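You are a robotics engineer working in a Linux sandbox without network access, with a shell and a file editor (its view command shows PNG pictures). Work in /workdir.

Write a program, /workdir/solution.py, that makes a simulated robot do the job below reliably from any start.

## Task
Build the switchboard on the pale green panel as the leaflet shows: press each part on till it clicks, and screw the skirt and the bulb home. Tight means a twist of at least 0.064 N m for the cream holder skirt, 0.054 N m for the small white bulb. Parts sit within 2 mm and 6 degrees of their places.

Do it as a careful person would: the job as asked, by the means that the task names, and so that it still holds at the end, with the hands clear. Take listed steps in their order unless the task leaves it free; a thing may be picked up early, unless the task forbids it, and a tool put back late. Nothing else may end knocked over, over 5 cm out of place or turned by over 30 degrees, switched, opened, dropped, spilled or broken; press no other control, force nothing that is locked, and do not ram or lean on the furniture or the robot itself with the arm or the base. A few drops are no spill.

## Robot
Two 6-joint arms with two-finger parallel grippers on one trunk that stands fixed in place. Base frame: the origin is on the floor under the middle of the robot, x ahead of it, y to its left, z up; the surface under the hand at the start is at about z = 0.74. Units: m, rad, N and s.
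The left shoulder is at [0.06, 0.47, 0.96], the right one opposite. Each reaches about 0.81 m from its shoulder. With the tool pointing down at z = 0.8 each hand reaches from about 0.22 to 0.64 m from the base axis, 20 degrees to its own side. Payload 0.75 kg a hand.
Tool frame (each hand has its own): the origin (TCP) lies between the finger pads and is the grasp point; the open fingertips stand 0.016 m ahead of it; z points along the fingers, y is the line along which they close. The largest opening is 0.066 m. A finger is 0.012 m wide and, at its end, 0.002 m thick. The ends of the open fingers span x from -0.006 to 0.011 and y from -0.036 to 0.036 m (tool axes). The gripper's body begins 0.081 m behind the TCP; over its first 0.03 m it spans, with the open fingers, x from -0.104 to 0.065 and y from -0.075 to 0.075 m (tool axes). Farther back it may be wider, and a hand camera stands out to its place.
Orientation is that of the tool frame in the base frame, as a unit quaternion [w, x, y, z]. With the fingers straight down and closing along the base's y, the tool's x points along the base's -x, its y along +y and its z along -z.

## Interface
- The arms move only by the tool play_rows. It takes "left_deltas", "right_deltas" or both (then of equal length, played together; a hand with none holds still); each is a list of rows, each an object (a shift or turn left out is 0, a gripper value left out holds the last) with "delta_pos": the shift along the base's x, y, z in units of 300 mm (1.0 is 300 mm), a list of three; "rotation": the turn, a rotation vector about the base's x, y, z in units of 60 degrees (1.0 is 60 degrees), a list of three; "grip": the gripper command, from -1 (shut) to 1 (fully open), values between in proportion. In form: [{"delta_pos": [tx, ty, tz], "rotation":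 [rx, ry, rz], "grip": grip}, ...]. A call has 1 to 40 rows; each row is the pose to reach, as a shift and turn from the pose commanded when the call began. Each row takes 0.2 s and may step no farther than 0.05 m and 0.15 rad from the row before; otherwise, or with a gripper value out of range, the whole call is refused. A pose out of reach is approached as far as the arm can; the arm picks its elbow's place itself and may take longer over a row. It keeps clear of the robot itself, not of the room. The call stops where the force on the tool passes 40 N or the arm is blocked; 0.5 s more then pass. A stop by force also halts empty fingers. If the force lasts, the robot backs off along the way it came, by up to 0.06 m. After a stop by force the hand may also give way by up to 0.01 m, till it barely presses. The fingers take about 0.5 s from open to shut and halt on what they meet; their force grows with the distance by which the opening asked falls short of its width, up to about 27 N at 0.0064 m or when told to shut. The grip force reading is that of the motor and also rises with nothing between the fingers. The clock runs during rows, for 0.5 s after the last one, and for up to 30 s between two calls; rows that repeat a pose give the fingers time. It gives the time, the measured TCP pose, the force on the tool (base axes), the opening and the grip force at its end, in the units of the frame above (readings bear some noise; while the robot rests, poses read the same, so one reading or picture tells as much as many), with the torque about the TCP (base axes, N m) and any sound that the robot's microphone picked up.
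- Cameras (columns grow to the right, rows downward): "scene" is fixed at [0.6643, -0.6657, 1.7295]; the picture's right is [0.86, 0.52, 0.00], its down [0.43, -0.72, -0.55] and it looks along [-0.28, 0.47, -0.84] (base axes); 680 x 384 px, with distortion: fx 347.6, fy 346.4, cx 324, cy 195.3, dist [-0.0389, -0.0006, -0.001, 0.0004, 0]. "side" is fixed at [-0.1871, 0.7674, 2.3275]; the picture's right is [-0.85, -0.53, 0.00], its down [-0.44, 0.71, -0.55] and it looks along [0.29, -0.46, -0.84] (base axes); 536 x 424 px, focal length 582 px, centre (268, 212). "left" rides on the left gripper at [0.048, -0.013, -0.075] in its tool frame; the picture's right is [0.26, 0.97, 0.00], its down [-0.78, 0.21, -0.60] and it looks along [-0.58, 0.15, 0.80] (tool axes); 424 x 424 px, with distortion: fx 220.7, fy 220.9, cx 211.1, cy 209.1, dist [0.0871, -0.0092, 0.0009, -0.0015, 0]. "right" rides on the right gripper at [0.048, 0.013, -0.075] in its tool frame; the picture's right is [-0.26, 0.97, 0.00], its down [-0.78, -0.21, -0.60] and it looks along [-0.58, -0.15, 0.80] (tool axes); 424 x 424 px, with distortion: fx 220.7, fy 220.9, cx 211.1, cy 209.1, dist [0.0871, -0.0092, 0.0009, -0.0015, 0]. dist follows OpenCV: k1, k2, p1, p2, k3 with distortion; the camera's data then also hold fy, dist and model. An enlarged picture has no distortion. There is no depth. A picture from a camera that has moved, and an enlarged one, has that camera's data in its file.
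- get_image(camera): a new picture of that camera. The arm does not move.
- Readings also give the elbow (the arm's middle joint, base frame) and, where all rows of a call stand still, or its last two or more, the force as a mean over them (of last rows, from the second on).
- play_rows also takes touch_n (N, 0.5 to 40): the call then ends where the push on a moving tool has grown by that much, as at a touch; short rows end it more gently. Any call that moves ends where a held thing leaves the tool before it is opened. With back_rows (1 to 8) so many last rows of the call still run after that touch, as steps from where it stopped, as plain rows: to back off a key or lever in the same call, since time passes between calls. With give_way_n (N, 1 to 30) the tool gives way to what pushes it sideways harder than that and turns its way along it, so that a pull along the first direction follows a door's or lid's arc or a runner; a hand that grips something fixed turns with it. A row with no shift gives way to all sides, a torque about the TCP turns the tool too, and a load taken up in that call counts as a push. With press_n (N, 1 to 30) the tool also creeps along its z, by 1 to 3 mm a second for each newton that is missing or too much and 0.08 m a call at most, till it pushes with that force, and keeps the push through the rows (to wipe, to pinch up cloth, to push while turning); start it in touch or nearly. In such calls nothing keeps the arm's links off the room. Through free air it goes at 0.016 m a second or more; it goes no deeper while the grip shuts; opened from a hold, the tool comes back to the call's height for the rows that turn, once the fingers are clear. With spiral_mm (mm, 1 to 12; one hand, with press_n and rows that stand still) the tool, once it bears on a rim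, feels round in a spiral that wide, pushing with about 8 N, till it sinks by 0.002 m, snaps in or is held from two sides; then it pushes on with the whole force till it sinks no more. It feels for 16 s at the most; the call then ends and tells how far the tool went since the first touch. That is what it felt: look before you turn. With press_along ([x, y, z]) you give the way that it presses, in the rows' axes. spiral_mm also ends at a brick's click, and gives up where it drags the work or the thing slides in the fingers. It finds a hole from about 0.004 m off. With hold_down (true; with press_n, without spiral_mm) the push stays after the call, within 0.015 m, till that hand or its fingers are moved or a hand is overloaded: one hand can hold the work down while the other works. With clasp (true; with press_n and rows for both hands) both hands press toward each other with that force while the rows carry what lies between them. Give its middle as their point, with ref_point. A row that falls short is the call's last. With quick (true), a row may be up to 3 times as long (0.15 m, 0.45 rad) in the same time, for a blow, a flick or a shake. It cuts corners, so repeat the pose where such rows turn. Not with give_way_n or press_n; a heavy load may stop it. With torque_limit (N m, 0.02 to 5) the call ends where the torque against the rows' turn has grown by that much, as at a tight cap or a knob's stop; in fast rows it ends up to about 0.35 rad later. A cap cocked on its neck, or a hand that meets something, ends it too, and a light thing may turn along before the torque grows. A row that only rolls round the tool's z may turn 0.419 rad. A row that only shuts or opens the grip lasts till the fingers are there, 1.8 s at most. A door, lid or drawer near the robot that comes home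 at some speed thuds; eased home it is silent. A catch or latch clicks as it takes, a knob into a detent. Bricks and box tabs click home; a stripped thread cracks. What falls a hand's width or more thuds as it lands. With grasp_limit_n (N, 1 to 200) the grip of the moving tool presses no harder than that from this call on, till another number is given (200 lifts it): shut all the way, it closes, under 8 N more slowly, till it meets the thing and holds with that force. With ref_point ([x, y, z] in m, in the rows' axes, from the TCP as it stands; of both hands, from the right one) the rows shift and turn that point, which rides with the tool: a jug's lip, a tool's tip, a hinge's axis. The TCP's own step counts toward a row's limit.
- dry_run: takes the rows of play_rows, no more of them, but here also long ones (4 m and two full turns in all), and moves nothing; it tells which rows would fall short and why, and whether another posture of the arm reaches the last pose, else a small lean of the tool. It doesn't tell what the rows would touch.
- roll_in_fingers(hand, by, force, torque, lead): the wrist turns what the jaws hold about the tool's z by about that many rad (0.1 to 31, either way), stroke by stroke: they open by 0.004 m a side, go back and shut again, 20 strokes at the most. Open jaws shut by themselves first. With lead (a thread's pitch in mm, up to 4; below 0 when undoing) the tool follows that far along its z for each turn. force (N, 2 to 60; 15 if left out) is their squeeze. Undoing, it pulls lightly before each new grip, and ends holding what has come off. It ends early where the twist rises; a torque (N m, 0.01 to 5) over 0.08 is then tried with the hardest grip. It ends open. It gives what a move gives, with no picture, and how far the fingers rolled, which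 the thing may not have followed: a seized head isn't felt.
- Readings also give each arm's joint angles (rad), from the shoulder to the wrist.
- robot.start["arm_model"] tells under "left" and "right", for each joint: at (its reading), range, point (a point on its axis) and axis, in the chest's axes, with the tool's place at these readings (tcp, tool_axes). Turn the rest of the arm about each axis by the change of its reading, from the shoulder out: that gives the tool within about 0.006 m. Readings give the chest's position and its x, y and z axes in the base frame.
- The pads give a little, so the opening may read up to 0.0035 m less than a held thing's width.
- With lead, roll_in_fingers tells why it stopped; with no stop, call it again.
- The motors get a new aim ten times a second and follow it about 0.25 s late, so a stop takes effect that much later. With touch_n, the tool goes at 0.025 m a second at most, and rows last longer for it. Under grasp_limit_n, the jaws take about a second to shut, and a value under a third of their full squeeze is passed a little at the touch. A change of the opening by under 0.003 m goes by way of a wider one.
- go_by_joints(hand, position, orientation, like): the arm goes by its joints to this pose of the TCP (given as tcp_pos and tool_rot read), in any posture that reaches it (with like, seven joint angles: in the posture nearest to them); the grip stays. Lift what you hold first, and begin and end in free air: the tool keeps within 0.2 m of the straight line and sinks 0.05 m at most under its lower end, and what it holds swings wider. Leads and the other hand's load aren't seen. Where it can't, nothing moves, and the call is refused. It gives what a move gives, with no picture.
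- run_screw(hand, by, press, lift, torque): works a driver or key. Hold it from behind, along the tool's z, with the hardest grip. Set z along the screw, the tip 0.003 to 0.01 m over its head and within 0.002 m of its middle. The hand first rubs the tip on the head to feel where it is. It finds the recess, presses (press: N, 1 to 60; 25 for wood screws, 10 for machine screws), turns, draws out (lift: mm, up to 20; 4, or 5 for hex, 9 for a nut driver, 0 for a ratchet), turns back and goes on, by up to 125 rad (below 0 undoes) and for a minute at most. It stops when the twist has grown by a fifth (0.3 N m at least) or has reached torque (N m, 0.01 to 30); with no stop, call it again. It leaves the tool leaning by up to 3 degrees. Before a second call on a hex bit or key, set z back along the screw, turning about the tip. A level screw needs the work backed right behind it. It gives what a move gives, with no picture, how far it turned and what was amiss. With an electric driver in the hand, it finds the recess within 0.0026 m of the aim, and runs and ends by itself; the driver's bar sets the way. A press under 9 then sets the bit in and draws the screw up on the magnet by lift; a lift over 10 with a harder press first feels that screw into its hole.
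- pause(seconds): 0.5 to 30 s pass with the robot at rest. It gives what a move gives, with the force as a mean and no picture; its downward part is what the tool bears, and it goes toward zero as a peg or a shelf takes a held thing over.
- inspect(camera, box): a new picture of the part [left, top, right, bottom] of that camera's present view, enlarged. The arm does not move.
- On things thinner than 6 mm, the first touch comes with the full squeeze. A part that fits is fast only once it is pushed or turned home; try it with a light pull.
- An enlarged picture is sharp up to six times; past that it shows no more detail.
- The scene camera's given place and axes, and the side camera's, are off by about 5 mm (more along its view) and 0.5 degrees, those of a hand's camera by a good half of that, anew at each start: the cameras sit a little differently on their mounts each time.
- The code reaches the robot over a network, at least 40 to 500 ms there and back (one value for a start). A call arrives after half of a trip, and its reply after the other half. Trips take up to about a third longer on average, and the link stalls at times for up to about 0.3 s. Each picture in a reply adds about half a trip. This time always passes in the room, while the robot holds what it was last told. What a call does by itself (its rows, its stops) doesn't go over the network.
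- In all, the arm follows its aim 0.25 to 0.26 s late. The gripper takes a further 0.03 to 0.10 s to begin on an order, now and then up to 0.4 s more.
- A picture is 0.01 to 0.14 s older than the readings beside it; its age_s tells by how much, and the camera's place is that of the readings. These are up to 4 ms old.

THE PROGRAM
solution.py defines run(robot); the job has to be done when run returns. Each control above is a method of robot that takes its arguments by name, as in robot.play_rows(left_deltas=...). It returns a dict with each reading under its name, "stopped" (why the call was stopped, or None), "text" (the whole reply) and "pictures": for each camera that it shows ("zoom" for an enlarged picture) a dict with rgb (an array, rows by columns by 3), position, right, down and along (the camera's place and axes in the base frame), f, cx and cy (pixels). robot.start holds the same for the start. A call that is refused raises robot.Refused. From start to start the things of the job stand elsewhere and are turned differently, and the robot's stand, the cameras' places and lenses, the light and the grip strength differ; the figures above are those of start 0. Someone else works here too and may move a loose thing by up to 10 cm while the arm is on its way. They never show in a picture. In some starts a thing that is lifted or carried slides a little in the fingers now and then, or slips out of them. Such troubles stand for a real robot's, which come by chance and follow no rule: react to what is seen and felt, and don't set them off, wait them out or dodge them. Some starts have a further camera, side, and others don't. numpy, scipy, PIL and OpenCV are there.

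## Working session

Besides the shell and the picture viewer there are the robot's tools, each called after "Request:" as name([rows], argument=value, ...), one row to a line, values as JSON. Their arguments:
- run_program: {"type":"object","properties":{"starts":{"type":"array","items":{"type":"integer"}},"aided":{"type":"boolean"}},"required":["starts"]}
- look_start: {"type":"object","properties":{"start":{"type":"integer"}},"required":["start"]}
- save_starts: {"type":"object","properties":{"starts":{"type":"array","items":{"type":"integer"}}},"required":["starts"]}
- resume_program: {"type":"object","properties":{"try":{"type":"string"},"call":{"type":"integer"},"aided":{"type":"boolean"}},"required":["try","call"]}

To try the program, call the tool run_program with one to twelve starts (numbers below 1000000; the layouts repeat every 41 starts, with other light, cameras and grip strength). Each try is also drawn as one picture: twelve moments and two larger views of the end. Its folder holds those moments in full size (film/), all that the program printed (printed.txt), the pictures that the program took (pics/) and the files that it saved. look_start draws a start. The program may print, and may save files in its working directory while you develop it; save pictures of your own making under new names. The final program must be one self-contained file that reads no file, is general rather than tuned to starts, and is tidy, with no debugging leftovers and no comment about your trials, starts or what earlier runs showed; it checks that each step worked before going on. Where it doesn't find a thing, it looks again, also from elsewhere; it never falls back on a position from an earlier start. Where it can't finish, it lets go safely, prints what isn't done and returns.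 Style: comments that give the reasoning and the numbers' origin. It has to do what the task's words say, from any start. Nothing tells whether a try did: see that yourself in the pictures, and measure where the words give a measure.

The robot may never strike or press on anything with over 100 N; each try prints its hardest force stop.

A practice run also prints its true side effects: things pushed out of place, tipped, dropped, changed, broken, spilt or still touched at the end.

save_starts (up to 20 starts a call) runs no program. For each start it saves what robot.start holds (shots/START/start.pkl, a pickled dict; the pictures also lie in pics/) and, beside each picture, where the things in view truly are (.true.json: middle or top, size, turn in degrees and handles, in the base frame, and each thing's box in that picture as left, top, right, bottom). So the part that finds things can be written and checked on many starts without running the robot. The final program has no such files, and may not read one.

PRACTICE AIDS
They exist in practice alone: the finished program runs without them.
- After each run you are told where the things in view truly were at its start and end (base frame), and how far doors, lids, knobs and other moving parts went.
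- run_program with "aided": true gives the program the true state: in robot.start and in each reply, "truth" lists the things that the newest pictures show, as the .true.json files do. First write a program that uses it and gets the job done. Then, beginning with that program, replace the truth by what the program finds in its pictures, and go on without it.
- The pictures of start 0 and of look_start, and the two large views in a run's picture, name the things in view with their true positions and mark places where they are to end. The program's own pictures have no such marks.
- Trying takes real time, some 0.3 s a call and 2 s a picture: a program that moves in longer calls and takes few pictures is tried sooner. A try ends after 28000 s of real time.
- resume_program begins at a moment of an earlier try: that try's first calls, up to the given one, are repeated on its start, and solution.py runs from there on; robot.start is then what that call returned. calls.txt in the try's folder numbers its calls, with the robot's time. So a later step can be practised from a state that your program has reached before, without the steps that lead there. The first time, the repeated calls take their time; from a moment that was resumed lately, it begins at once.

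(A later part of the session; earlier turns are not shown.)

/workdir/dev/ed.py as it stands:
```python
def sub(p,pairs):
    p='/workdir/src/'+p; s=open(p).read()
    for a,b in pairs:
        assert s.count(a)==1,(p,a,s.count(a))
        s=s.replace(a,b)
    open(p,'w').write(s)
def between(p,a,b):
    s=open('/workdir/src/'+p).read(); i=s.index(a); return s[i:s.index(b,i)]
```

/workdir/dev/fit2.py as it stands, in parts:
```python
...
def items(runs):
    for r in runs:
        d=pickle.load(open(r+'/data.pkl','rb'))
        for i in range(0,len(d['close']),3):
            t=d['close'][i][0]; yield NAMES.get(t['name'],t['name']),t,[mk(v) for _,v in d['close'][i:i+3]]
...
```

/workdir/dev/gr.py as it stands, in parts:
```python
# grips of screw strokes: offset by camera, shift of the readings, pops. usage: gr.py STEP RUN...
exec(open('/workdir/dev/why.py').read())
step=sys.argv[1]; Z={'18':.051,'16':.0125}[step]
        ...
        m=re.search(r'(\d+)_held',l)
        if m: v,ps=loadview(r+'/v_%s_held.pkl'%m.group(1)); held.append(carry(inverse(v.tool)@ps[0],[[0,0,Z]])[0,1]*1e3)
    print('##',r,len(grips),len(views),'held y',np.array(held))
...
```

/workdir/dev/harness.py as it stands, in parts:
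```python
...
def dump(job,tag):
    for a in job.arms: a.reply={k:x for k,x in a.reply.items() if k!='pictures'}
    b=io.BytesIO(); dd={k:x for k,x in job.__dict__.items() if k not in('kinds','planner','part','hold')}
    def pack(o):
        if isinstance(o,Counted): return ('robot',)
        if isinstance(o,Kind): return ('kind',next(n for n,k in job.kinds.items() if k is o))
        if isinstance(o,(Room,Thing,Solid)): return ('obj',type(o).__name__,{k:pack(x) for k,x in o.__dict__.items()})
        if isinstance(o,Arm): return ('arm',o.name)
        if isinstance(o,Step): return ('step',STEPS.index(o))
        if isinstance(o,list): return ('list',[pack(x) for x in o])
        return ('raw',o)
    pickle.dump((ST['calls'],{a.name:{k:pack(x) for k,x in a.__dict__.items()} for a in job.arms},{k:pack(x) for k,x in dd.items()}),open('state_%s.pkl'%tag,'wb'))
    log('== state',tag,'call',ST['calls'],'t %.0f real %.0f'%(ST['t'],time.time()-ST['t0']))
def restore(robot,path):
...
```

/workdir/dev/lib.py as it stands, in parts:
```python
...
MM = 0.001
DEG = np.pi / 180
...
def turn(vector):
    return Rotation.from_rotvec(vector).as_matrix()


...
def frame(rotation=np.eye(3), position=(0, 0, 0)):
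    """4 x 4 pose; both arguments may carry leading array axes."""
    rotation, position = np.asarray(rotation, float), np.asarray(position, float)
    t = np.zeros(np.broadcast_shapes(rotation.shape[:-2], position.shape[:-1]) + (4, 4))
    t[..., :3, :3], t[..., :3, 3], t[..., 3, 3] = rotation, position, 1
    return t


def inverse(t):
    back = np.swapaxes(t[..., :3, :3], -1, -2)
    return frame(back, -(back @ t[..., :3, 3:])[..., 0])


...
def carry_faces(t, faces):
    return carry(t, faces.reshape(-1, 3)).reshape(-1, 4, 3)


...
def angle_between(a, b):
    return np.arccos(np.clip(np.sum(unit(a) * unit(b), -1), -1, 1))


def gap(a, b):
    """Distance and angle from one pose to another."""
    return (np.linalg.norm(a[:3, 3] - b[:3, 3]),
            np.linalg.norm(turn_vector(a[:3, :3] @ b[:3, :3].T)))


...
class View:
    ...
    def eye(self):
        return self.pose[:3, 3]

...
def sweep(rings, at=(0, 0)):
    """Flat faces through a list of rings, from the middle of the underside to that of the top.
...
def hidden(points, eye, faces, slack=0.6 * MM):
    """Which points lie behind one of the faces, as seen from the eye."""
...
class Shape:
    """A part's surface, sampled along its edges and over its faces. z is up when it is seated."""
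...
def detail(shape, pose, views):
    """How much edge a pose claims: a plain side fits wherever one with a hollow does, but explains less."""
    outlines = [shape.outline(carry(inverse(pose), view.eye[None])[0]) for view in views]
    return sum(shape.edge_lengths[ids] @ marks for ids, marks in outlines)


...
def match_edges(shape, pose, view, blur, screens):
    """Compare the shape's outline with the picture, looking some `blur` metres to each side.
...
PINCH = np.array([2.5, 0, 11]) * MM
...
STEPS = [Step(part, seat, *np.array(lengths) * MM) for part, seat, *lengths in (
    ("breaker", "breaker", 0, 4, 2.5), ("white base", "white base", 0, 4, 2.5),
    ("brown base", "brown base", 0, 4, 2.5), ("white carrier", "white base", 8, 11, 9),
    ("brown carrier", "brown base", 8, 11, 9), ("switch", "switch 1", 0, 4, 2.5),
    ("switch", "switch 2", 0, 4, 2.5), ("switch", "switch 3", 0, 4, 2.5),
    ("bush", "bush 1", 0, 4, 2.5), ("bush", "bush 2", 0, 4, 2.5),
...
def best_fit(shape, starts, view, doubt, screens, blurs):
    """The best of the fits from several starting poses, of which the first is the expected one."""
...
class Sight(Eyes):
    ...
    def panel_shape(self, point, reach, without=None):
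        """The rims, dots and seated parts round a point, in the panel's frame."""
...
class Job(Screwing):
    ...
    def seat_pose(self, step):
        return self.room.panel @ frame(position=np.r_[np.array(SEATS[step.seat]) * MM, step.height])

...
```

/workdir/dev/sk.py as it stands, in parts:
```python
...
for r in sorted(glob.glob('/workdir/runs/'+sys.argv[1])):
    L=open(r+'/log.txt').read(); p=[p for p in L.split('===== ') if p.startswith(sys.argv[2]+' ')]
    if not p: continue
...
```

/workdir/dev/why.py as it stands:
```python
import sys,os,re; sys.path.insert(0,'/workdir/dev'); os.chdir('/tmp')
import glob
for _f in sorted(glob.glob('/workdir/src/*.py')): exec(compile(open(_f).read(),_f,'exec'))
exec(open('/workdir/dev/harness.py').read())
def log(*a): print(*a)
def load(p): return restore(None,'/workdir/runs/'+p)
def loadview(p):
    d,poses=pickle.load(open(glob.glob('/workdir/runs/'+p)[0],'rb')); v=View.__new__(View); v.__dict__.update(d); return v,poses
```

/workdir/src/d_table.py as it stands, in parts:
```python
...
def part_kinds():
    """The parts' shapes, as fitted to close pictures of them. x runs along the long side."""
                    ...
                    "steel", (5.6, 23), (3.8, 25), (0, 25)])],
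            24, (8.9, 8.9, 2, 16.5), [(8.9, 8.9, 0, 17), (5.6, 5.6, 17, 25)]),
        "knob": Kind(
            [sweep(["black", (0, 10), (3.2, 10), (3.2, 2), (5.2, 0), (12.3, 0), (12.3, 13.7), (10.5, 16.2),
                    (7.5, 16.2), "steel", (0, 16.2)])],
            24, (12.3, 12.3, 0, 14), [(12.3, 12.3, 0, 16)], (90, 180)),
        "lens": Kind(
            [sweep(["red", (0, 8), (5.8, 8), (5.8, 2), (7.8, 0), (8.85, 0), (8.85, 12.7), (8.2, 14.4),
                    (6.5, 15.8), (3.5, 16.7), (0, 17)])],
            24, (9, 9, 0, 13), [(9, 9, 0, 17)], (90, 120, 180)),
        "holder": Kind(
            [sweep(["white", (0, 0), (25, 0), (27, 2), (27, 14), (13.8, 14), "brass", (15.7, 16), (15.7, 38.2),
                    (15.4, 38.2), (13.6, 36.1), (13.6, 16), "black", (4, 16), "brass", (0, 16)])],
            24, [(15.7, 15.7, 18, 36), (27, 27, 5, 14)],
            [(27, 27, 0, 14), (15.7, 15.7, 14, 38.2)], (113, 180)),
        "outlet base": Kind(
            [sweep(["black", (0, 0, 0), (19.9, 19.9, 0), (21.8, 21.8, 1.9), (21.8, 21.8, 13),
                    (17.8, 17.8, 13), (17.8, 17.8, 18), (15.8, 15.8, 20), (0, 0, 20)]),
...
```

View /workdir/view/a.png

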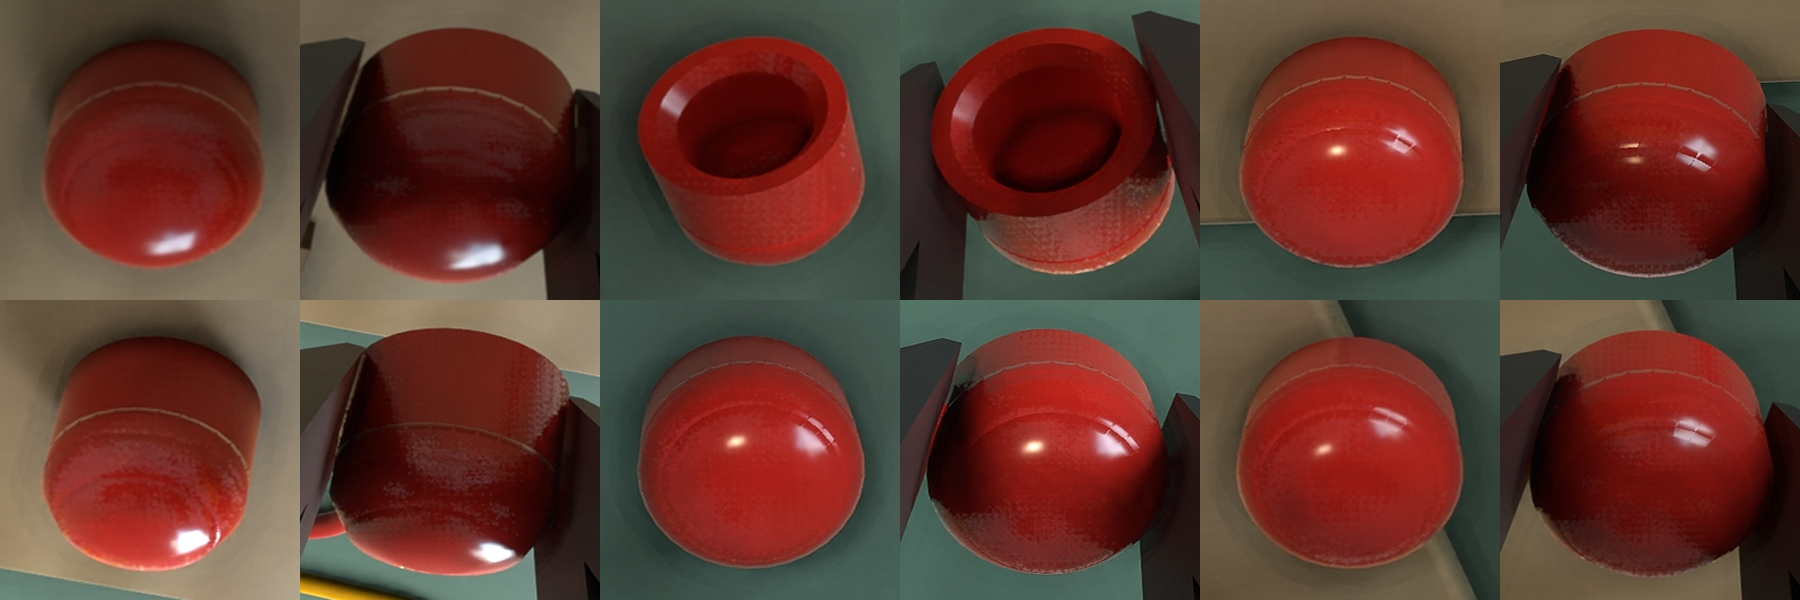

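```bash
cd /workdir; cat > /tmp/e2.py <<'EOF'
exec(open('/workdir/dev/ed.py').read())
sub('d_table.py',[('''                    (6.5, 15.8), (3.5, 16.7), (0, 17)])],
''','''                    (6.5, 15.8), (3.5, 16.7), (0, 17)]),
             sweep(["red", (8.87, 9.6), (8.87, 9.65)])],
''')])
EOF
python3 /tmp/e2.py; cat > /tmp/t4.py <<'EOF'
exec(open('/workdir/dev/why.py').read())
K=part_kinds(); new=K['lens'].shape; old=Shape(new.sweeps[0])
def search(shape,view,grasp,shifts,turns,spread):
    axes = np.kron(np.eye(2), view.tool[:3, :3]) * spread * np.repeat([MM, DEG], 3)
    moves = frame(turn(np.array(turns) * DEG)[:, None], PINCH + np.array(shifts) * MM).reshape(-1, 4, 4)
    starts = view.tool @ moves @ frame(position=-PINCH) @ inverse(grasp)
    return best_fit(shape, starts, view, axes @ axes.T, view.screens, (2, 1.5, 1, 0.7, 0.5, 0.35, 0.25))
for run in sorted(glob.glob('/workdir/runs/028*'))+sorted(glob.glob('/workdir/runs/027*'))+['/workdir/runs/025_start28']:
    L=open(run+'/log.txt').read()
    if '===== 13' not in L: continue
    seg=L[L.index('===== 13'):].split('== state')[0].split('  shut')[-1]
    names=re.findall(r'(\d+_held) share',seg); r=run.split('/')[-1]
    v,poses=loadview(r+'/v_%s.pkl'%names[0]); g0=inverse(poses[0])@v.tool
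    for name in names[:4]:
        v,poses=loadview(r+'/v_%s.pkl'%name); out=[]
        for shape in (old,new):
            a,sa=search(shape,v,g0,np.r_[[[0, 0, 0]], np.diag([3, 2, 3]), -np.diag([3, 2, 3])], [(0, 0, 0)],(2.5, 1, 2.5, 2, 6, 2))
            b,sb=search(shape,v,g0,list(itertools.product((0, -4, 4, -8, 8), (0,), (0, -4, 4, 8))),[(0, s, 0) for s in (0,-14,14,-28,28)], (7, 1, 7, 2, 20, 2))
            p0=v.tool@inverse(g0)
            out.append('%.2f (%.1f %2.0f) wide %.2f (%.1f %2.0f)%s'%(sa,gap(a,p0)[0]*1e3,angle_between(a[:3,2],p0[:3,2])/DEG,sb,gap(b,p0)[0]*1e3,angle_between(b[:3,2],p0[:3,2])/DEG,'*' if sb>sa+.08 else ' '))
        print(r[-11:],name[:3],' | '.join(out),flush=True)
EOF
python3 /tmp/t4.py
```

```text
028_start42 153 0.78 (1.1  0) wide 0.85 (1.7  1)  | 0.72 (1.0  4) wide 0.80 (2.1  5)*
028_start42 154 0.77 (0.8  0) wide 0.79 (1.5  2)  | 0.67 (0.8  2) wide 0.70 (1.5  3) 
028_start42 156 0.70 (1.0  0) wide 0.77 (1.7  3)  | 0.67 (1.0  2) wide 0.69 (1.7  4) 
028_start46 173 0.76 (0.4  0) wide 0.78 (0.7  1)  | 0.76 (0.4  0) wide 0.78 (0.6  1) 
028_start46 174 0.72 (0.4  0) wide 0.77 (0.6  1)  | 0.73 (0.4  0) wide 0.77 (0.3  0) 
028_start46 176 0.71 (0.5  1) wide 0.76 (1.1  2)  | 0.72 (0.6  0) wide 0.76 (0.6  1) 
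028_start48 181 0.79 (0.1  0) wide 0.78 (0.2  1)  | 0.75 (0.6  1) wide 0.75 (1.2  2) 
028_start48 182 0.78 (0.2  0) wide 0.79 (0.2  0)  | 0.65 (0.9  2) wide 0.72 (1.7  3) 
028_start48 184 0.90 (0.1  0) wide 0.90 (0.3  0)  | 0.72 (0.7  2) wide 0.78 (1.7  4) 
028_start50 200 0.83 (0.3  0) wide 0.87 (0.3  0)  | 0.81 (0.3  1) wide 0.82 (0.5  2) 
028_start50 201 0.81 (0.5  0) wide 0.81 (0.8  0)  | 0.67 (0.8  0) wide 0.76 (3.2 11)*
028_start50 203 0.84 (0.4  1) wide 0.82 (0.5  2)  | 0.64 (0.5  1) wide 0.81 (2.2  2)*
028_start51 183 0.86 (0.1  0) wide 0.86 (0.1  1)  | 0.85 (0.1  1) wide 0.85 (0.2  1) 
028_start51 184 0.64 (0.4  1) wide 0.73 (8.0 33)* | 0.60 (0.5  0) wide 0.67 (1.2  1) 
028_start51 186 0.69 (0.2  1) wide 0.82 (8.6 34)* | 0.73 (0.2  0) wide 0.74 (0.6  0) 
028_start51 187 0.69 (0.4  1) wide 0.76 (0.3  3)  | 0.70 (0.5  0) wide 0.72 (1.2  1) 
028_start52 169 0.84 (0.1  0) wide 0.84 (0.1  0)  | 0.81 (0.2  1) wide 0.79 (0.5  1) 
028_start52 170 0.79 (0.2  0) wide 0.80 (0.2  0)  | 0.72 (0.5  1) wide 0.72 (1.0  2) 
028_start52 172 0.83 (0.2  0) wide 0.83 (0.2  1)  | 0.78 (0.5  1) wide 0.77 (0.9  1) 
028_start55 157 0.81 (0.4  0) wide 0.81 (0.7  0)  | 0.77 (0.2  2) wide 0.77 (0.3  2) 
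028_start55 158 0.78 (0.2  0) wide 0.80 (0.3  1)  | 0.73 (0.3  1) wide 0.75 (0.5  1) 
028_start55 160 0.80 (0.2  0) wide 0.80 (0.2  1)  | 0.74 (0.3  1) wide 0.74 (0.3  1) 
028_start56 184 0.78 (0.2  0) wide 0.76 (8.9 36)  | 0.73 (0.3  2) wide 0.78 (9.1 36) 
028_start56 185 0.67 (0.8  1) wide 0.76 (1.6  3)* | 0.64 (0.7  1) wide 0.71 (1.2  1) 
028_start56 187 0.53 (0.5  0) wide 0.74 (8.6 36)* | 0.56 (0.6  1) wide 0.74 (8.6 36)*
028_start61 189 0.81 (0.1  0) wide 0.84 (0.1  1)  | 0.81 (0.4  1) wide 0.84 (1.1  2) 
028_start61 190 0.68 (0.3  1) wide 0.71 (0.3  1)  | 0.62 (1.0  1) wide 0.66 (2.1  3) 
028_start61 192 0.76 (0.4  1) wide 0.79 (0.2  2)  | 0.66 (0.9  2) wide 0.73 (1.6  1) 
028_start62 172 0.83 (0.0  0) wide 0.87 (8.0 33)  | 0.79 (0.1  0) wide 0.83 (8.1 33) 
028_start62 173 0.63 (0.3  1) wide 0.72 (8.0 32)* | 0.60 (0.3  0) wide 0.72 (8.0 32)*
028_start62 175 0.79 (0.2  0) wide 0.86 (8.2 33)  | 0.79 (0.2  0) wide 0.84 (8.3 33) 
028_start62 176 0.77 (0.4  1) wide 0.81 (0.2  4)  | 0.75 (0.4  0) wide 0.83 (8.8 33) 
028_start63 165 0.80 (0.3  0) wide 0.81 (0.5  2)  | 0.79 (0.3  1) wide 0.79 (0.5  0) 
028_start63 166 0.70 (0.4  0) wide 0.74 (10.9 40)  | 0.65 (0.3  0) wide 0.71 (11.0 40) 
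028_start63 168 0.71 (0.5  0) wide 0.75 (0.7  1)  | 0.66 (0.4  0) wide 0.71 (0.6  0) 
027_start0 177 0.86 (0.1  1) wide 0.85 (0.2  1)  | 0.81 (0.1  1) wide 0.80 (0.2  1) 
027_start0 178 0.71 (0.2  0) wide 0.76 (0.6  0)  | 0.68 (0.3  1) wide 0.71 (0.6  1) 
027_start0 180 0.70 (0.3  0) wide 0.71 (0.7  1)  | 0.67 (0.4  1) wide 0.69 (0.5  1) 
027_start12 153 0.72 (0.5  0) wide 0.72 (0.8  0)  | 0.55 (1.6  5) wide 0.70 (3.4  8)*
027_start12 154 0.66 (0.5  1) wide 0.67 (1.0  1)  | 0.50 (0.8  0) wide 0.55 (2.6  2) 
027_start12 156 0.67 (0.6  1) wide 0.71 (1.6  0)  | 0.51 (0.2  2) wide 0.57 (3.3  4) 
027_start13 172 0.83 (0.2  0) wide 0.85 (0.2  3)  | 0.81 (0.5  1) wide 0.80 (0.8  1) 
027_start13 173 0.76 (0.4  1) wide 0.78 (6.4 25)  | 0.67 (0.9  1) wide 0.73 (6.4 25) 
027_start13 175 0.83 (0.2  1) wide 0.84 (0.1  2)  | 0.69 (0.7  1) wide 0.73 (1.7  4) 
027_start17 170 0.80 (0.0  0) wide 0.83 (1.2  3)  | 0.75 (0.5  1) wide 0.77 (0.8  2) 
027_start17 171 0.83 (1.0  1) wide 0.84 (1.4  1)  | 0.69 (1.4  0) wide 0.71 (1.7  0) 
027_start17 173 0.75 (0.8  1) wide 0.77 (1.0  2)  | 0.68 (1.1  0) wide 0.73 (1.8  0) 
027_start18 197 0.84 (0.2  0) wide 0.84 (0.2  0)  | 0.80 (0.2  0) wide 0.80 (0.2  0) 
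027_start18 198 0.66 (0.2  1) wide 0.69 (5.6 24)  | 0.66 (0.3  1) wide 0.69 (5.5 24) 
027_start18 200 0.59 (0.2  1) wide 0.73 (5.4 24)* | 0.64 (0.3  1) wide 0.73 (5.4 23)*
027_start19 169 0.83 (0.3  0) wide 0.84 (0.3  1)  | 0.81 (0.3  1) wide 0.82 (0.3  1) 
027_start19 170 0.71 (0.2  0) wide 0.75 (0.5  1)  | 0.72 (0.4  1) wide 0.77 (0.5  0) 
027_start19 172 0.59 (0.3  1) wide 0.74 (5.8  1)* | 0.57 (0.4  1) wide 0.70 (11.0 41)*
027_start19 174 0.61 (0.3  0) wide 0.68 (10.5 41)  | 0.60 (0.3  1) wide 0.71 (10.7 41)*
027_start2 197 0.88 (0.2  0) wide 0.88 (0.4  0)  | 0.84 (0.2  0) wide 0.84 (8.3 33) 
027_start2 198 0.70 (0.5  1) wide 0.76 (8.1 32)  | 0.65 (0.5  0) wide 0.77 (8.1 32)*
027_start2 200 0.63 (0.5  1) wide 0.75 (8.0 32)* | 0.61 (0.5  0) wide 0.75 (8.0 32)*
027_start25 156 0.77 (0.4  0) wide 0.78 (0.6  2)  | 0.75 (0.3  1) wide 0.76 (0.5  1) 
027_start25 157 0.82 (0.2  0) wide 0.83 (0.3  1)  | 0.74 (0.1  0) wide 0.74 (0.1  0) 
027_start25 159 0.85 (0.3  0) wide 0.85 (0.4  2)  | 0.75 (0.2  0) wide 0.75 (0.2  1) 
027_start3 172 0.86 (0.1  0) wide 0.87 (0.2  0)  | 0.83 (0.4  1) wide 0.81 (0.8  1) 
027_start3 173 0.71 (0.6  1) wide 0.74 (0.7  2)  | 0.67 (1.0  1) wide 0.72 (2.1  3) 
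027_start3 175 0.79 (0.3  0) wide 0.79 (0.3  0)  | 0.73 (0.6  1) wide 0.78 (1.6  3) 
027_start6 158 0.79 (0.4  0) wide 0.78 (0.8  2)  | 0.76 (0.5  2) wide 0.75 (0.9  2) 
027_start6 159 0.61 (1.0  0) wide 0.73 (1.8  0)* | 0.61 (1.1  1) wide 0.67 (1.9  1) 
027_start6 161 0.56 (1.0  0) wide 0.67 (1.8  2)* | 0.56 (1.1  0) wide 0.63 (1.9  0) 
025_start28 158 0.81 (0.4  1) wide 0.82 (0.6  2)  | 0.79 (0.4  0) wide 0.80 (0.6  1) 
025_start28 159 0.69 (1.0  1) wide 0.78 (1.8  2)* | 0.64 (1.0  0) wide 0.73 (1.9  0)*
025_start28 161 0.71 (0.9  1) wide 0.78 (1.7  1)  | 0.67 (0.9  0) wide 0.74 (1.7  0) 
```

```bash
cd /workdir; cat > /tmp/e2.py <<'EOF'
exec(open('/workdir/dev/ed.py').read())
sub('d_table.py',[('''                    (6.5, 15.8), (3.5, 16.7), (0, 17)]),
             sweep(["red", (8.87, 9.6), (8.87, 9.65)])],
''','''                    (6.5, 15.8), (3.5, 16.7), (0, 17)])],
''')])
EOF
python3 /tmp/e2.py; cat > /tmp/t4.py <<'EOF'
exec(open('/workdir/dev/why.py').read())
K=part_kinds()
def search(shape,view,grasp,shifts,turns,spread):
    axes = np.kron(np.eye(2), view.tool[:3, :3]) * spread * np.repeat([MM, DEG], 3)
    moves = frame(turn(np.array(turns) * DEG)[:, None], PINCH + np.array(shifts) * MM).reshape(-1, 4, 4)
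    starts = view.tool @ moves @ frame(position=-PINCH) @ inverse(grasp)
    return best_fit(shape, starts, view, axes @ axes.T, view.screens, (2, 1.5, 1, 0.7, 0.5, 0.35, 0.25))
def length(shape,pose,v):
    m=match_edges(shape,pose,v,.25*MM,v.screens); return m[3]@m[4]*1e3
def report(r,name,shape,v,g0,b=None,sb=None):
    a,sa=search(shape,v,g0,np.r_[[[0, 0, 0]], np.diag([3, 2, 3]), -np.diag([3, 2, 3])], [(0, 0, 0)],(2.5, 1, 2.5, 2, 6, 2))
    if b is None: b,sb=search(shape,v,g0,list(itertools.product((0, -4, 4, -8, 8), (0,), (0, -4, 4, 8))),[(0, s, 0) for s in (0,-14,14,-28,28)], (7, 1, 7, 2, 20, 2))
    print(r[-11:],name,'%.2f wide %.2f (%.1f %2.0f) len %.0f %.0f  detail %.2f'%(sa,sb,gap(b,a)[0]*1e3,angle_between(b[:3,2],a[:3,2])/DEG,length(shape,a,v),length(shape,b,v),detail(shape,b,[v])/detail(shape,a,[v])),flush=True)
for r,n0,ns in (('028_start51',183,(184,186)),('028_start56',184,(187,)),('028_start62',172,(173,175)),('027_start18',197,(200,)),('027_start19',169,(172,174)),('027_start2',197,(198,200))):
    v,poses=loadview(r+'/v_%03d_held.pkl'%n0); g0=inverse(poses[0])@v.tool
    for n in ns: report(r,n,K['lens'].shape,loadview(r+'/v_%03d_held.pkl'%n)[0],g0)
print('real')
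for run in sorted(glob.glob('/workdir/runs/02[5-8]*')):
    L=open(run+'/log.txt').read().split('\n'); r=run.split('/')[-1]; part=None; prev=None
    for i,l in enumerate(L):
        if l.startswith('====='): part=l.split("'")[1]
        if l.startswith('  shut'): prev=None
        m=re.search(r'(\d+)_held share ([\d.]+)',l)
        if m:
            w=re.search(r'wide ([\d.]+) -> ([\d.]+)',L[i-1])
            if w and prev and part and float(w[2])>float(w[1])+.08:
                v0,p0=loadview(r+'/v_%s_held.pkl'%prev); v,p=loadview(r+'/v_%s_held.pkl'%m[1])
                report(r,m[1]+' '+part,K[part].shape,v,inverse(p0[0])@v0.tool,p[0],float(w[2]))
            prev=m[1]
EOF
python3 /tmp/t4.py
```

```text
028_start51 184 0.64 wide 0.73 (7.8 33) len 25 26  detail 0.98
028_start51 186 0.69 wide 0.82 (8.5 34) len 27 28  detail 0.98
028_start56 187 0.53 wide 0.74 (8.4 36) len 22 30  detail 0.98
028_start62 173 0.63 wide 0.72 (7.9 32) len 27 26  detail 0.97
028_start62 175 0.79 wide 0.86 (8.1 33) len 32 31  detail 0.97
027_start18 200 0.59 wide 0.73 (5.5 24) len 27 30  detail 0.97
027_start19 172 0.59 wide 0.74 (5.9  2) len 21 12  detail 1.03
027_start19 174 0.61 wide 0.68 (10.4 41) len 22 24  detail 0.98
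027_start2 198 0.70 wide 0.76 (7.9 32) len 28 26  detail 0.97
027_start2 200 0.63 wide 0.75 (7.7 32) len 25 25  detail 0.97
real
025_start21 058 white carrier 0.50 wide 0.65 (2.4  5) len 77 89  detail 1.00
025_start22 198 skirt 0.29 wide 0.65 (4.8 22) len 95 218  detail 0.85
025_start24 209 skirt 0.58 wide 0.67 (0.1  0) len 127 135  detail 1.00
025_start29 156 knob 0.43 wide 0.54 (2.6  8) len 57 73  detail 1.02
025_start30 227 cover 0.39 wide 0.60 (1.5  7) len 112 168  detail 1.00
026_start29 079 bulb 0.43 wide 0.58 (1.3  2) len 84 119  detail 1.02
027_start13 211 skirt 0.37 wide 0.64 (1.2  8) len 115 218  detail 1.03
027_start19 172 lens 0.55 wide 0.67 (5.8  3) len 21 13  detail 1.03
027_start19 174 lens 0.45 wide 0.63 (5.9  2) len 13 23  detail 0.97
027_start6 159 lens 0.61 wide 0.73 (0.7  1) len 23 26  detail 1.00
028_start42 194 skirt 0.23 wide 0.74 (5.0 30) len 77 240  detail 1.15
028_start42 205 skirt 0.46 wide 0.75 (3.1 10) len 152 247  detail 0.76
028_start46 008 breaker 0.38 wide 0.60 (13.2  3) len 144 208  detail 1.00
028_start46 157 knob 0.43 wide 0.61 (4.8  8) len 58 85  detail 1.03
028_start51 184 lens 0.64 wide 0.73 (7.8 33) len 25 26  detail 0.98
028_start52 051 white carrier 0.51 wide 0.69 (3.1  0) len 71 92  detail 1.00
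028_start56 061 white carrier 0.56 wide 0.65 (2.4  1) len 83 85  detail 1.00
028_start56 247 cover 0.43 wide 0.65 (3.4  9) len 125 186  detail 1.00
028_start56 249 cover 0.47 wide 0.66 (3.0  9) len 135 188  detail 1.00
028_start62 173 lens 0.63 wide 0.72 (7.9 32) len 27 26  detail 0.97
```

```bash
cd /workdir; cat > /tmp/t5.py <<'EOF'
exec(open('/workdir/dev/why.py').read())
K=part_kinds(); res=collections.defaultdict(list)
for run in sorted(glob.glob('/workdir/runs/028*'))+sorted(glob.glob('/workdir/runs/027*')):
    L=open(run+'/log.txt').read().split('\n'); r=run.split('/')[-1]; job=None
    for i,l in enumerate(L):
        if l.startswith('====='):
            k=int(l.split()[1]); step=STEPS[k]; name=step.part; job=restore(None,run+'/state_%02d.pkl'%k) if 0 else load(r+'/state_%02d.pkl'%k); cnt=0
        m=re.search(r'MEND \d+ (.*)',l)
        if m: name=m[1]
        m=re.search(r'(\d+)_seated share ([\d.]+) \[([^\]]*)\]',l)
        if m and job:
            mine=name; name=step.part
            if mine!=step.part: continue
            cnt+=1
            if k in(16,18) and cnt>3: continue
            v,p=loadview(r+'/v_%s_seated.pkl'%m[1]); _,pp=loadview(r+'/v_%03d_panel.pkl'%(int(m[1])-1))
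            seat=job.seat_pose(step); low=job.panel_shape(seat[:3,3],10*MM)
            v.doubt=.05*MM
            got=match_edges(low,pp[0],v,.4*MM,v.screens)
            if got is None: continue
            pts,_,_,w,f=got
            behind=hidden(pts,v.eye,carry_faces(p[0],K[mine].shape.faces))
            bare=w[behind]@f[behind]/(w[behind].sum()+1e-9)
            res[mine].append((bare,float(m[2]),w[behind].sum()*1e3,r[-9:],m[1],m[3].split()[-1]))
for n,x in res.items():
    x.sort(reverse=True); print(n,len(x),'median %.2f'%x[len(x)//2][0],' | '.join('%.2f/%.2f L%.0f %s %s z%s'%e for e in x[:(14 if n=='lens' else 3)]))
EOF
python3 /tmp/t5.py
```

```text
breaker 24 median 0.19 0.32/0.69 L250 8_start42 016 z0.1 | 0.31/0.69 L245 27_start6 027 z1.09 | 0.29/0.73 L287 8_start52 021 z-0.66
white base 25 median 0.13 0.34/0.85 L233 8_start55 026 z0.65 | 0.34/0.82 L215 8_start62 034 z1.26 | 0.33/0.80 L216 7_start16 026 z0.77
brown base 23 median 0.17 0.41/0.75 L256 27_start8 043 z-0.36 | 0.37/0.77 L227 8_start56 051 z-0.63 | 0.34/0.76 L217 7_start12 031 z0.75
white carrier 28 median 0.22 0.52/0.43 L229 27_start8 058 z-0.4 | 0.35/0.32 L206 27_start8 060 z0.71 | 0.32/0.64 L220 8_start61 073 z0.22
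brown carrier 24 median 0.24 0.42/0.75 L200 8_start50 065 z1.99 | 0.39/0.75 L214 7_start25 063 z2.71 | 0.39/0.74 L226 8_start63 062 z3.31
switch 68 median 0.27 0.53/0.84 L182 8_start51 102 z1.13 | 0.47/0.82 L194 8_start51 082 z1.53 | 0.46/0.79 L187 8_start48 100 z0.8
bush 44 median 0.16 0.45/0.70 L49 7_start19 126 z0.93 | 0.41/0.68 L50 8_start56 136 z0.8 | 0.39/0.75 L36 27_start2 149 z2.33
regulator 21 median 0.07 0.20/0.71 L256 27_start2 159 z0.38 | 0.20/0.73 L256 7_start18 154 z0.57 | 0.18/0.71 L254 8_start61 153 z0.62
lamp body 22 median 0.10 0.36/0.77 L87 8_start51 162 z0.97 | 0.34/0.77 L87 27_start2 174 z0.75 | 0.33/0.81 L82 8_start48 160 z0.78
knob 41 median 0.06 0.18/0.64 L31 27_start2 188 z1.28 | 0.16/0.61 L34 8_start42 147 z1.43 | 0.14/0.64 L29 7_start12 149 z1.49
lens 51 median 0.25 0.85/0.65 L122 8_start51 192 z-6.83 | 0.82/0.56 L98 8_start51 223 z-2.04 | 0.76/0.50 L98 8_start51 203 z-1.57 | 0.75/0.53 L98 8_start51 219 z-1.69 | 0.75/0.49 L97 8_start51 207 z-1.51 | 0.71/0.40 L109 8_start51 211 z-6.74 | 0.71/0.49 L80 8_start51 194 z-0.93 | 0.68/0.66 L141 8_start51 199 z-4.73 | 0.64/0.45 L93 8_start51 225 z-1.87 | 0.49/0.77 L151 8_start46 179 z1.16 | 0.47/0.87 L149 8_start46 181 z0.34 | 0.44/0.80 L146 8_start62 183 z-0.34 | 0.43/0.75 L148 8_start62 181 z-0.2 | 0.35/0.75 L94 27_start0 183 z1.08
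holder 23 median 0.26 0.42/0.37 L108 8_start42 171 z-2.34 | 0.35/0.74 L219 27_start6 176 z-0.32 | 0.33/0.80 L232 8_start48 206 z-0.04
outlet base 22 median 0.35 0.54/0.71 L232 8_start52 199 z0.2 | 0.50/0.70 L130 8_start52 201 z0.6 | 0.42/0.64 L229 8_start62 203 z0.95
skirt 63 median 0.09 0.22/0.72 L128 8_start48 230 z6.41 | 0.19/0.76 L154 7_start25 205 z4.19 | 0.19/0.74 L127 27_start0 217 z6.41
cover 42 median 0.09 0.18/0.78 L526 8_start50 283 z0.82 | 0.16/0.72 L507 27_start3 249 z2.27 | 0.16/0.81 L408 8_start63 242 z1.41
bulb 63 median 0.02 0.07/0.75 L258 8_start46 251 z9.58 | 0.07/0.70 L215 7_start25 245 z10.14 | 0.07/0.59 L132 8_start55 252 z9.17
```

```bash
cd /workdir; awk '$1>=224 && $1<=231' runs/028_start45/trace.txt | cut -d' ' -f1,16-18,22,23; awk '/===== 8/,/===== 9/' runs/028_start50/log.txt | cut -c1-150 | head -130
```

```text
224 -12.8 -11.4 19.9 0.053 28.4
225 12.8 10.8 25.6 0.053 27.8
226 10.5 8.7 30.4 0.053 28.4
227 0.9 1.8 0.0 0.053 28.1
228 10.5 9.4 -12.2 0.053 28.5
229 3.3 0.9 6.3 0.053 28.7
230 -6.5 -0.8 17.0 0.053 28.3
231 -10.6 -4.7 28.2 0.0529 29.0
===== 8 ('bush', 'bush 1')
    102_see bush 90 q0.81 (314 400)
    103_see
  plan left total 21.3  pinch [2.38 0.   6.5 ] lean 8 in part 98 w 14 open 25
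    104_lying share 0.83 [0.4  0.52 0.04]
  at [-0.76 -0.21 -0.23] [-5.4  1.1  5.7]
  shut 12.2
    105_held share 0.86 w 12.2 [ 0.67 -0.51 -0.36] [ 0.02 -0.09 -0.21]
  place: direct inf via 19.0 (18.3) drop 0 [0.47 0.36 0.76] up 0.0
    106_held share 0.90 w 12.2 [ 0.08 -0.11 -0.32] [ 0.    0.14 -0.03]
  down [ 1.64 -0.73 -0.24] [ 5.3 -2.4  8.6]
    107_see bush 90 q0.91 (479 366)
    108_see
  plan left total 12.2  pinch [ 2.38  0.   14.  ] lean 60 in part 30 w 14 open 25
    109_lying share 0.80 [0.57 0.77 0.37]
  at [-0.52  0.5   0.49] [-17.3  -1.8   7.4]
  shut 12.2
    110_held share 0.69 w 12.2 [-0.43 -0.7  -0.83] [-0.12  0.63 -0.07]
  place: direct 5.5 via 7.0 (6.6) drop 0 [0.48 0.38 0.75] up 1.0
    111_held share 0.70 w 12.3 [ 0.22 -0.15 -0.38] [0.09 0.01 0.05]
    112_panel share 0.75 [ 0.4  -0.45 -0.05] [ 0.03 -0.09  0.1 ]
     near [ 0.51 -0.54 12.37] [-0.01 -0.36  0.19] [ 2.7 -5.2  4.4] 12.3 []
    113_held share 0.75 w 12.3 [ 0.13 -0.05 -0.32] [ 0.06 -0.12  0.04]
    114_panel share 0.73 [ 0.42 -0.37 -0.18] [ 0.05 -0.15  0.1 ]
     step [-0.91  0.39  8.36] [-0.26  0.03  0.15] [-2.4  7.2  4. ] 12.3 []
     step [-0.74  1.39  5.86] [-0.49  0.12  0.1 ] [-6.5 10.5  4.7] 12.3 []
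     mouth [-0.31  0.41  6.76] [-0.25  0.05  0.19] [-4.2  9.4 -2.2] 12.2 []
     in0 [ 1.06 -1.34  6.21] [ 0.25  0.16 -0.1 ] [-0.5  0.6  5.5] 12.2 []
     in1 [ 1.04 -1.3   5.81] [ 0.15  0.2  -0.07] [-2.3  4.   8.3] 12.2 []
     in2 [ 1.3  -1.42  5.72] [ 0.3   0.29 -0.07] [-3.1  2.6 11.2] 12.3 []
     F3 [ 0.11 -0.11  0.  ] [ 0.02  0.04 -0.14] [-6.2 13.2  8.8]
     F6 [ 0.1 -0.1  0. ] [ 0. -0. -0.] [-2.2  4.2 11.8]
     F9 [ 0.2  -0.09 -0.  ] [-0.03 -0.01  0.1 ] [ 2.6 -9.5 15.4]
     relaxed [ 1.4  -1.68  5.72] [ 0.39  0.22 -0.14] [0.1 0.2 1.1] 12.2 []
  TROUBLE Trouble the bush does not go into its seat fetch>press_on
    115_held share 0.76 w 12.2 [ 0.1   0.   -0.25] [0.07 0.01 0.04]
  place: direct 6.4 via 7.0 (6.6) drop 0 [0.48 0.38 0.75] up 1.0
    116_held share 0.74 w 12.2 [ 0.06 -0.05 -0.  ] [0.   0.15 0.  ]
    117_panel share 0.73 [ 0.34 -0.08 -0.11] [-0.04 -0.12 -0.05]
     near [-0.33 -0.67 12.89] [-0.06 -0.01  0.01] [-1.2  1.3  3.9] 12.2 []
    118_held share 0.74 w 12.2 [-0.02 -0.02 -0.02] [ 0.03 -0.1   0.02]
    119_panel share 0.74 [ 0.2  -0.27 -0.19] [ 0.1  -0.12  0.07]
     step [-0.06  0.84  9.57] [-0.19 -0.1  -0.02] [-4.5 12.   4.6] 12.2 []
     step [-1.39  0.79  6.56] [-0.33 -0.08 -0.13] [-9.  19.7  4.6] 12.2 []
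     mouth [ 0.51 -0.48  6.58] [ 0.12 -0.15 -0.25] [-0.2 -2.4 -1.5] 12.2 []
     in0 [ 0.66 -0.59  5.8 ] [ 0.14  0.11 -0.11] [-7.  16.3  6.1] 12.2 []
     in0 [ 0.91 -0.97  5.81] [ 0.41  0.1  -0.07] [-0.2 -5.1  7.4] 12.2 []
     in1 [ 1.12 -1.07  5.81] [ 0.41  0.1  -0.07] [-1.7  0.   9.9] 12.2 []
     in2 [ 1.26 -1.15  5.83] [ 0.47  0.23 -0.04] [-8.7 15.5 11.3] 12.2 []
     F3 [0.41 0.08 0.21] [-0.1  -0.04 -0.03] [-1.6  2.9  8.7]
     F6 [0.41 0.08 0.21] [-0.1  -0.04 -0.03] [-2.6  3.1 11.6]
     F9 [ 0.5  -0.02  0.2 ] [-0.13 -0.05  0.08] [-3.3  3.2 15.6]
     relaxed [ 1.77 -1.29  5.93] [0.6  0.18 0.03] [ 2.  -3.6  2.8] 12.2 []
  TROUBLE Trouble the bush does not go into its seat fetch>press_on
    120_held share 0.77 w 12.2 [ 0.04  0.03 -0.17] [-0.01 -0.11  0.  ]
  place: direct 6.7 via 7.0 (6.6) drop 0 [0.48 0.38 0.75] up 1.0
    121_held share 0.74 w 12.2 [ 0.01 -0.07  0.1 ] [0.24 0.19 0.14]
    122_panel share 0.75 [ 0.32 -0.11 -0.17] [-0.01 -0.12 -0.  ]
     near [ 0.13 -0.19 13.05] [-0.24 -0.1  -0.11] [-1.   1.3  4.6] 12.2 []
    123_held share 0.72 w 12.2 [-0.01  0.02 -0.03] [-0.15 -0.13 -0.08]
    124_panel share 0.73 [ 0.57 -0.32 -0.28] [ 0.06 -0.15  0.06]
     step [-0.94  0.5   9.58] [-0.19 -0.1  -0.09] [-7.5 17.6  3.8] 12.2 []
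     step [ 0.16 -0.5   8.2 ] [ 0.22 -0.04 -0.09] [-5.3 12.   3.6] 12.2 []
     mouth [ 0.16 -0.5   8.2 ] [ 0.22 -0.04 -0.09] [-5.3 12.   3.6] 12.2 []
     in0 [ 0.58 -1.58  6.8 ] [ 0.45 -0.14 -0.04] [-1.8  3.4  5. ] 12.2 []
     in0 [ 0.61 -1.37  6.31] [ 0.49 -0.05 -0.05] [-1.5  1.6  5. ] 12.2 []
     in1 [ 0.61 -1.47  6.31] [ 0.49 -0.05 -0.05] [-6.8 14.6  7.9] 12.2 []
     in2 [ 1.02 -1.46  6.11] [ 0.5  -0.02 -0.01] [-9.  15.7 10.3] 12.2 []
     F3 [ 0.11 -0.1   0.11] [ 0.04 -0.1  -0.01] [-5.8  8.8  9.7]
     F6 [ 0.11 -0.09  0.01] [ 0.01 -0.11  0.09] [-2.7  3.7 12.7]
     F9 [ 0.21 -0.21  0.01] [-0.09 -0.15  0.06] [-1.8  2.2 17.2]
     relaxed [ 1.26 -1.79  6.12] [0.67 0.03 0.05] [ 0.7 -1.9  3. ] 12.2 []
  TROUBLE Trouble the bush does not go into its seat fetch>press_on
    125_held share 0.75 w 12.2 [ 0.03 -0.03 -0.09] [0.26 0.16 0.15]
  place: direct inf via 7.0 (6.6) drop 0 [0.48 0.38 0.75] up 1.0
    126_held share 0.83 w 12.2 [-0.07  0.04  0.02] [-0.2  -0.25 -0.11]
  down [1.08 0.88 2.04] [-12.4   3.1   8.4]
    127_again share 0.53 [-0.04 -0.15 -0.05]
    128_see bush 0 q0.88 (480 377)
    129_see
  plan left total 0.6  pinch [ 0.  0. 14.] lean 0 in part 0 w 14 open 25
    130_lying share 0.82 [0.09 0.05 0.49]
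  at [-0.79 -0.48 -0.66] [-7.5  0.5  4.3]
  shut 12.8
    131_held share 0.80 w 12.8 [-1.19  0.11 -0.61] [ 0.22 -0.54 -0.  ]
    132_held share 0.74 w 12.8 [ 0.02 -0.02  0.06] [ 0.09 -0.07 -0.01]
    133_panel share 0.73 [ 0.37 -0.26 -0.65] [ 0.08 -0.14 -0.25]
     near [ 0.52 -0.54 13.05] [ 0.03 -0.12  0.19] [-2.6  4.   4.4] 12.8 []
    134_held share 0.72 w 12.8 [-0.01 -0.02  0.04] [ 0.1  -0.03 -0.01]
    135_panel share 0.76 [ 0.29  0.01 -0.6 ] [ 0.07 -0.13 -0.22]
     step [ 0.63 -1.52 11.09] [ 0.22 -0.31  0.16] [ 3.  -4.3  4.2] 12.8 []
     step [ 0.54 -1.21  7.79] [ 0.22 -0.31  0.16] [ 3.  -3.9  5.3] 12.8 []
     mouth [0.   0.04 7.04] [-0.37  0.04  0.16] [-4.8  7.4 -1.4] 12.8 []
     in0 [ 0.85 -2.05  6.08] [ 0.18 -0.16  0.  ] [ 5.9 -6.7  8.8] 12.8 []
     in0 [ 0.85 -2.05  6.08] [ 0.18 -0.16  0.  ] [-6.7  9.   6. ] 12.8 []
     in1 [ 0.83 -2.01  6.07] [ 0.08 -0.1   0.  ] [-6.6  7.4  8.4] 12.8 []
     in2 [ 0.95 -2.15  6.08] [ 0.18 -0.16  0.  ] [-6.4  7.6 11.1] 12.8 []
     F3 [0.1 0.  0. ] [ 0. -0. -0.] [-8.1  9.8  8. ]
     F6 [ 0.1  0.  -0.1] [ 0. -0.  0.] [-1.6  0.6 11.8]
     F9 [ 0.1  0.  -0.1] [ 0. -0.  0.] [-0.6  0.3 16.7]
     relaxed [ 0.92 -2.11  5.97] [ 0.08 -0.1   0.16] [-3.   4.   1.1] 12.8 []
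  TROUBLE Trouble the bush does not go into its seat fetch>press_on
    136_held share 0.75 w 12.8 [ 0.02  0.02 -0.15] [-0.04  0.01 -0.  ]
    137_held share 0.71 w 12.8 [ 0.01 -0.02  0.06] [-0.01 -0.05 -0.01]
    138_panel share 0.72 [ 0.04 -0.4  -0.88] [ 0.06 -0.09 -0.01]
     near [-0.14  0.15 14.83] [-0.08 -0.1   0.07] [-2.5  5.   4.7] 12.8 []
    139_held share 0.72 w 12.8 [-0.01 -0.01  0.03] [ 0.03  0.05 -0.01]
    140_panel share 0.74 [ 0.11 -0.09 -0.51] [ 0.07 -0.15 -0.18]
     step [-0.45 -0.44 10.01] [-0.27 -0.03 -0.01] [ 1.7 -1.6  4.5] 12.8 []
     step [-0.24 -0.63  7.51] [-0.27 -0.03 -0.16] [ 0.8 -1.9  3.9] 12.8 []
     mouth [-0.24 -0.63  7.51] [-0.27 -0.03 -0.16] [ 0.8 -1.9  3.9] 12.8 []
     in0 [0.43 1.57 3.51] [-0.33  0.53  0.24] [0.  0.8 5.6] 12.8 []
     in0 [0.53 1.12 2.91] [-0.29  0.38 -0.01] [ 3.3 -3.9 10.8] 12.8 []
  !! call 526 fetch>press_on>slide_in>steer ['heard: snap']
     in1 [0.01 1.87 1.9 ] [-0.39  0.44 -0.01] [0.4 1.6 9. ] 12.8 ['heard: snap']
     relaxed [0.01 1.87 1.9 ] [-0.39  0.44 -0.01] [0.4 1.6 9. ] 12.8 ['heard: snap']
    141_panel share 0.76 [ 0.13 -0.65 -1.12] [ 0.13 -0.13  0.06]
    142_seated share 0.62 [0.03 0.39 0.71] [ 0.21 -0.37  0.02]
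== state 09 call 529 t 840 real 923
===== 9 ('bush', 'bush 2')
```

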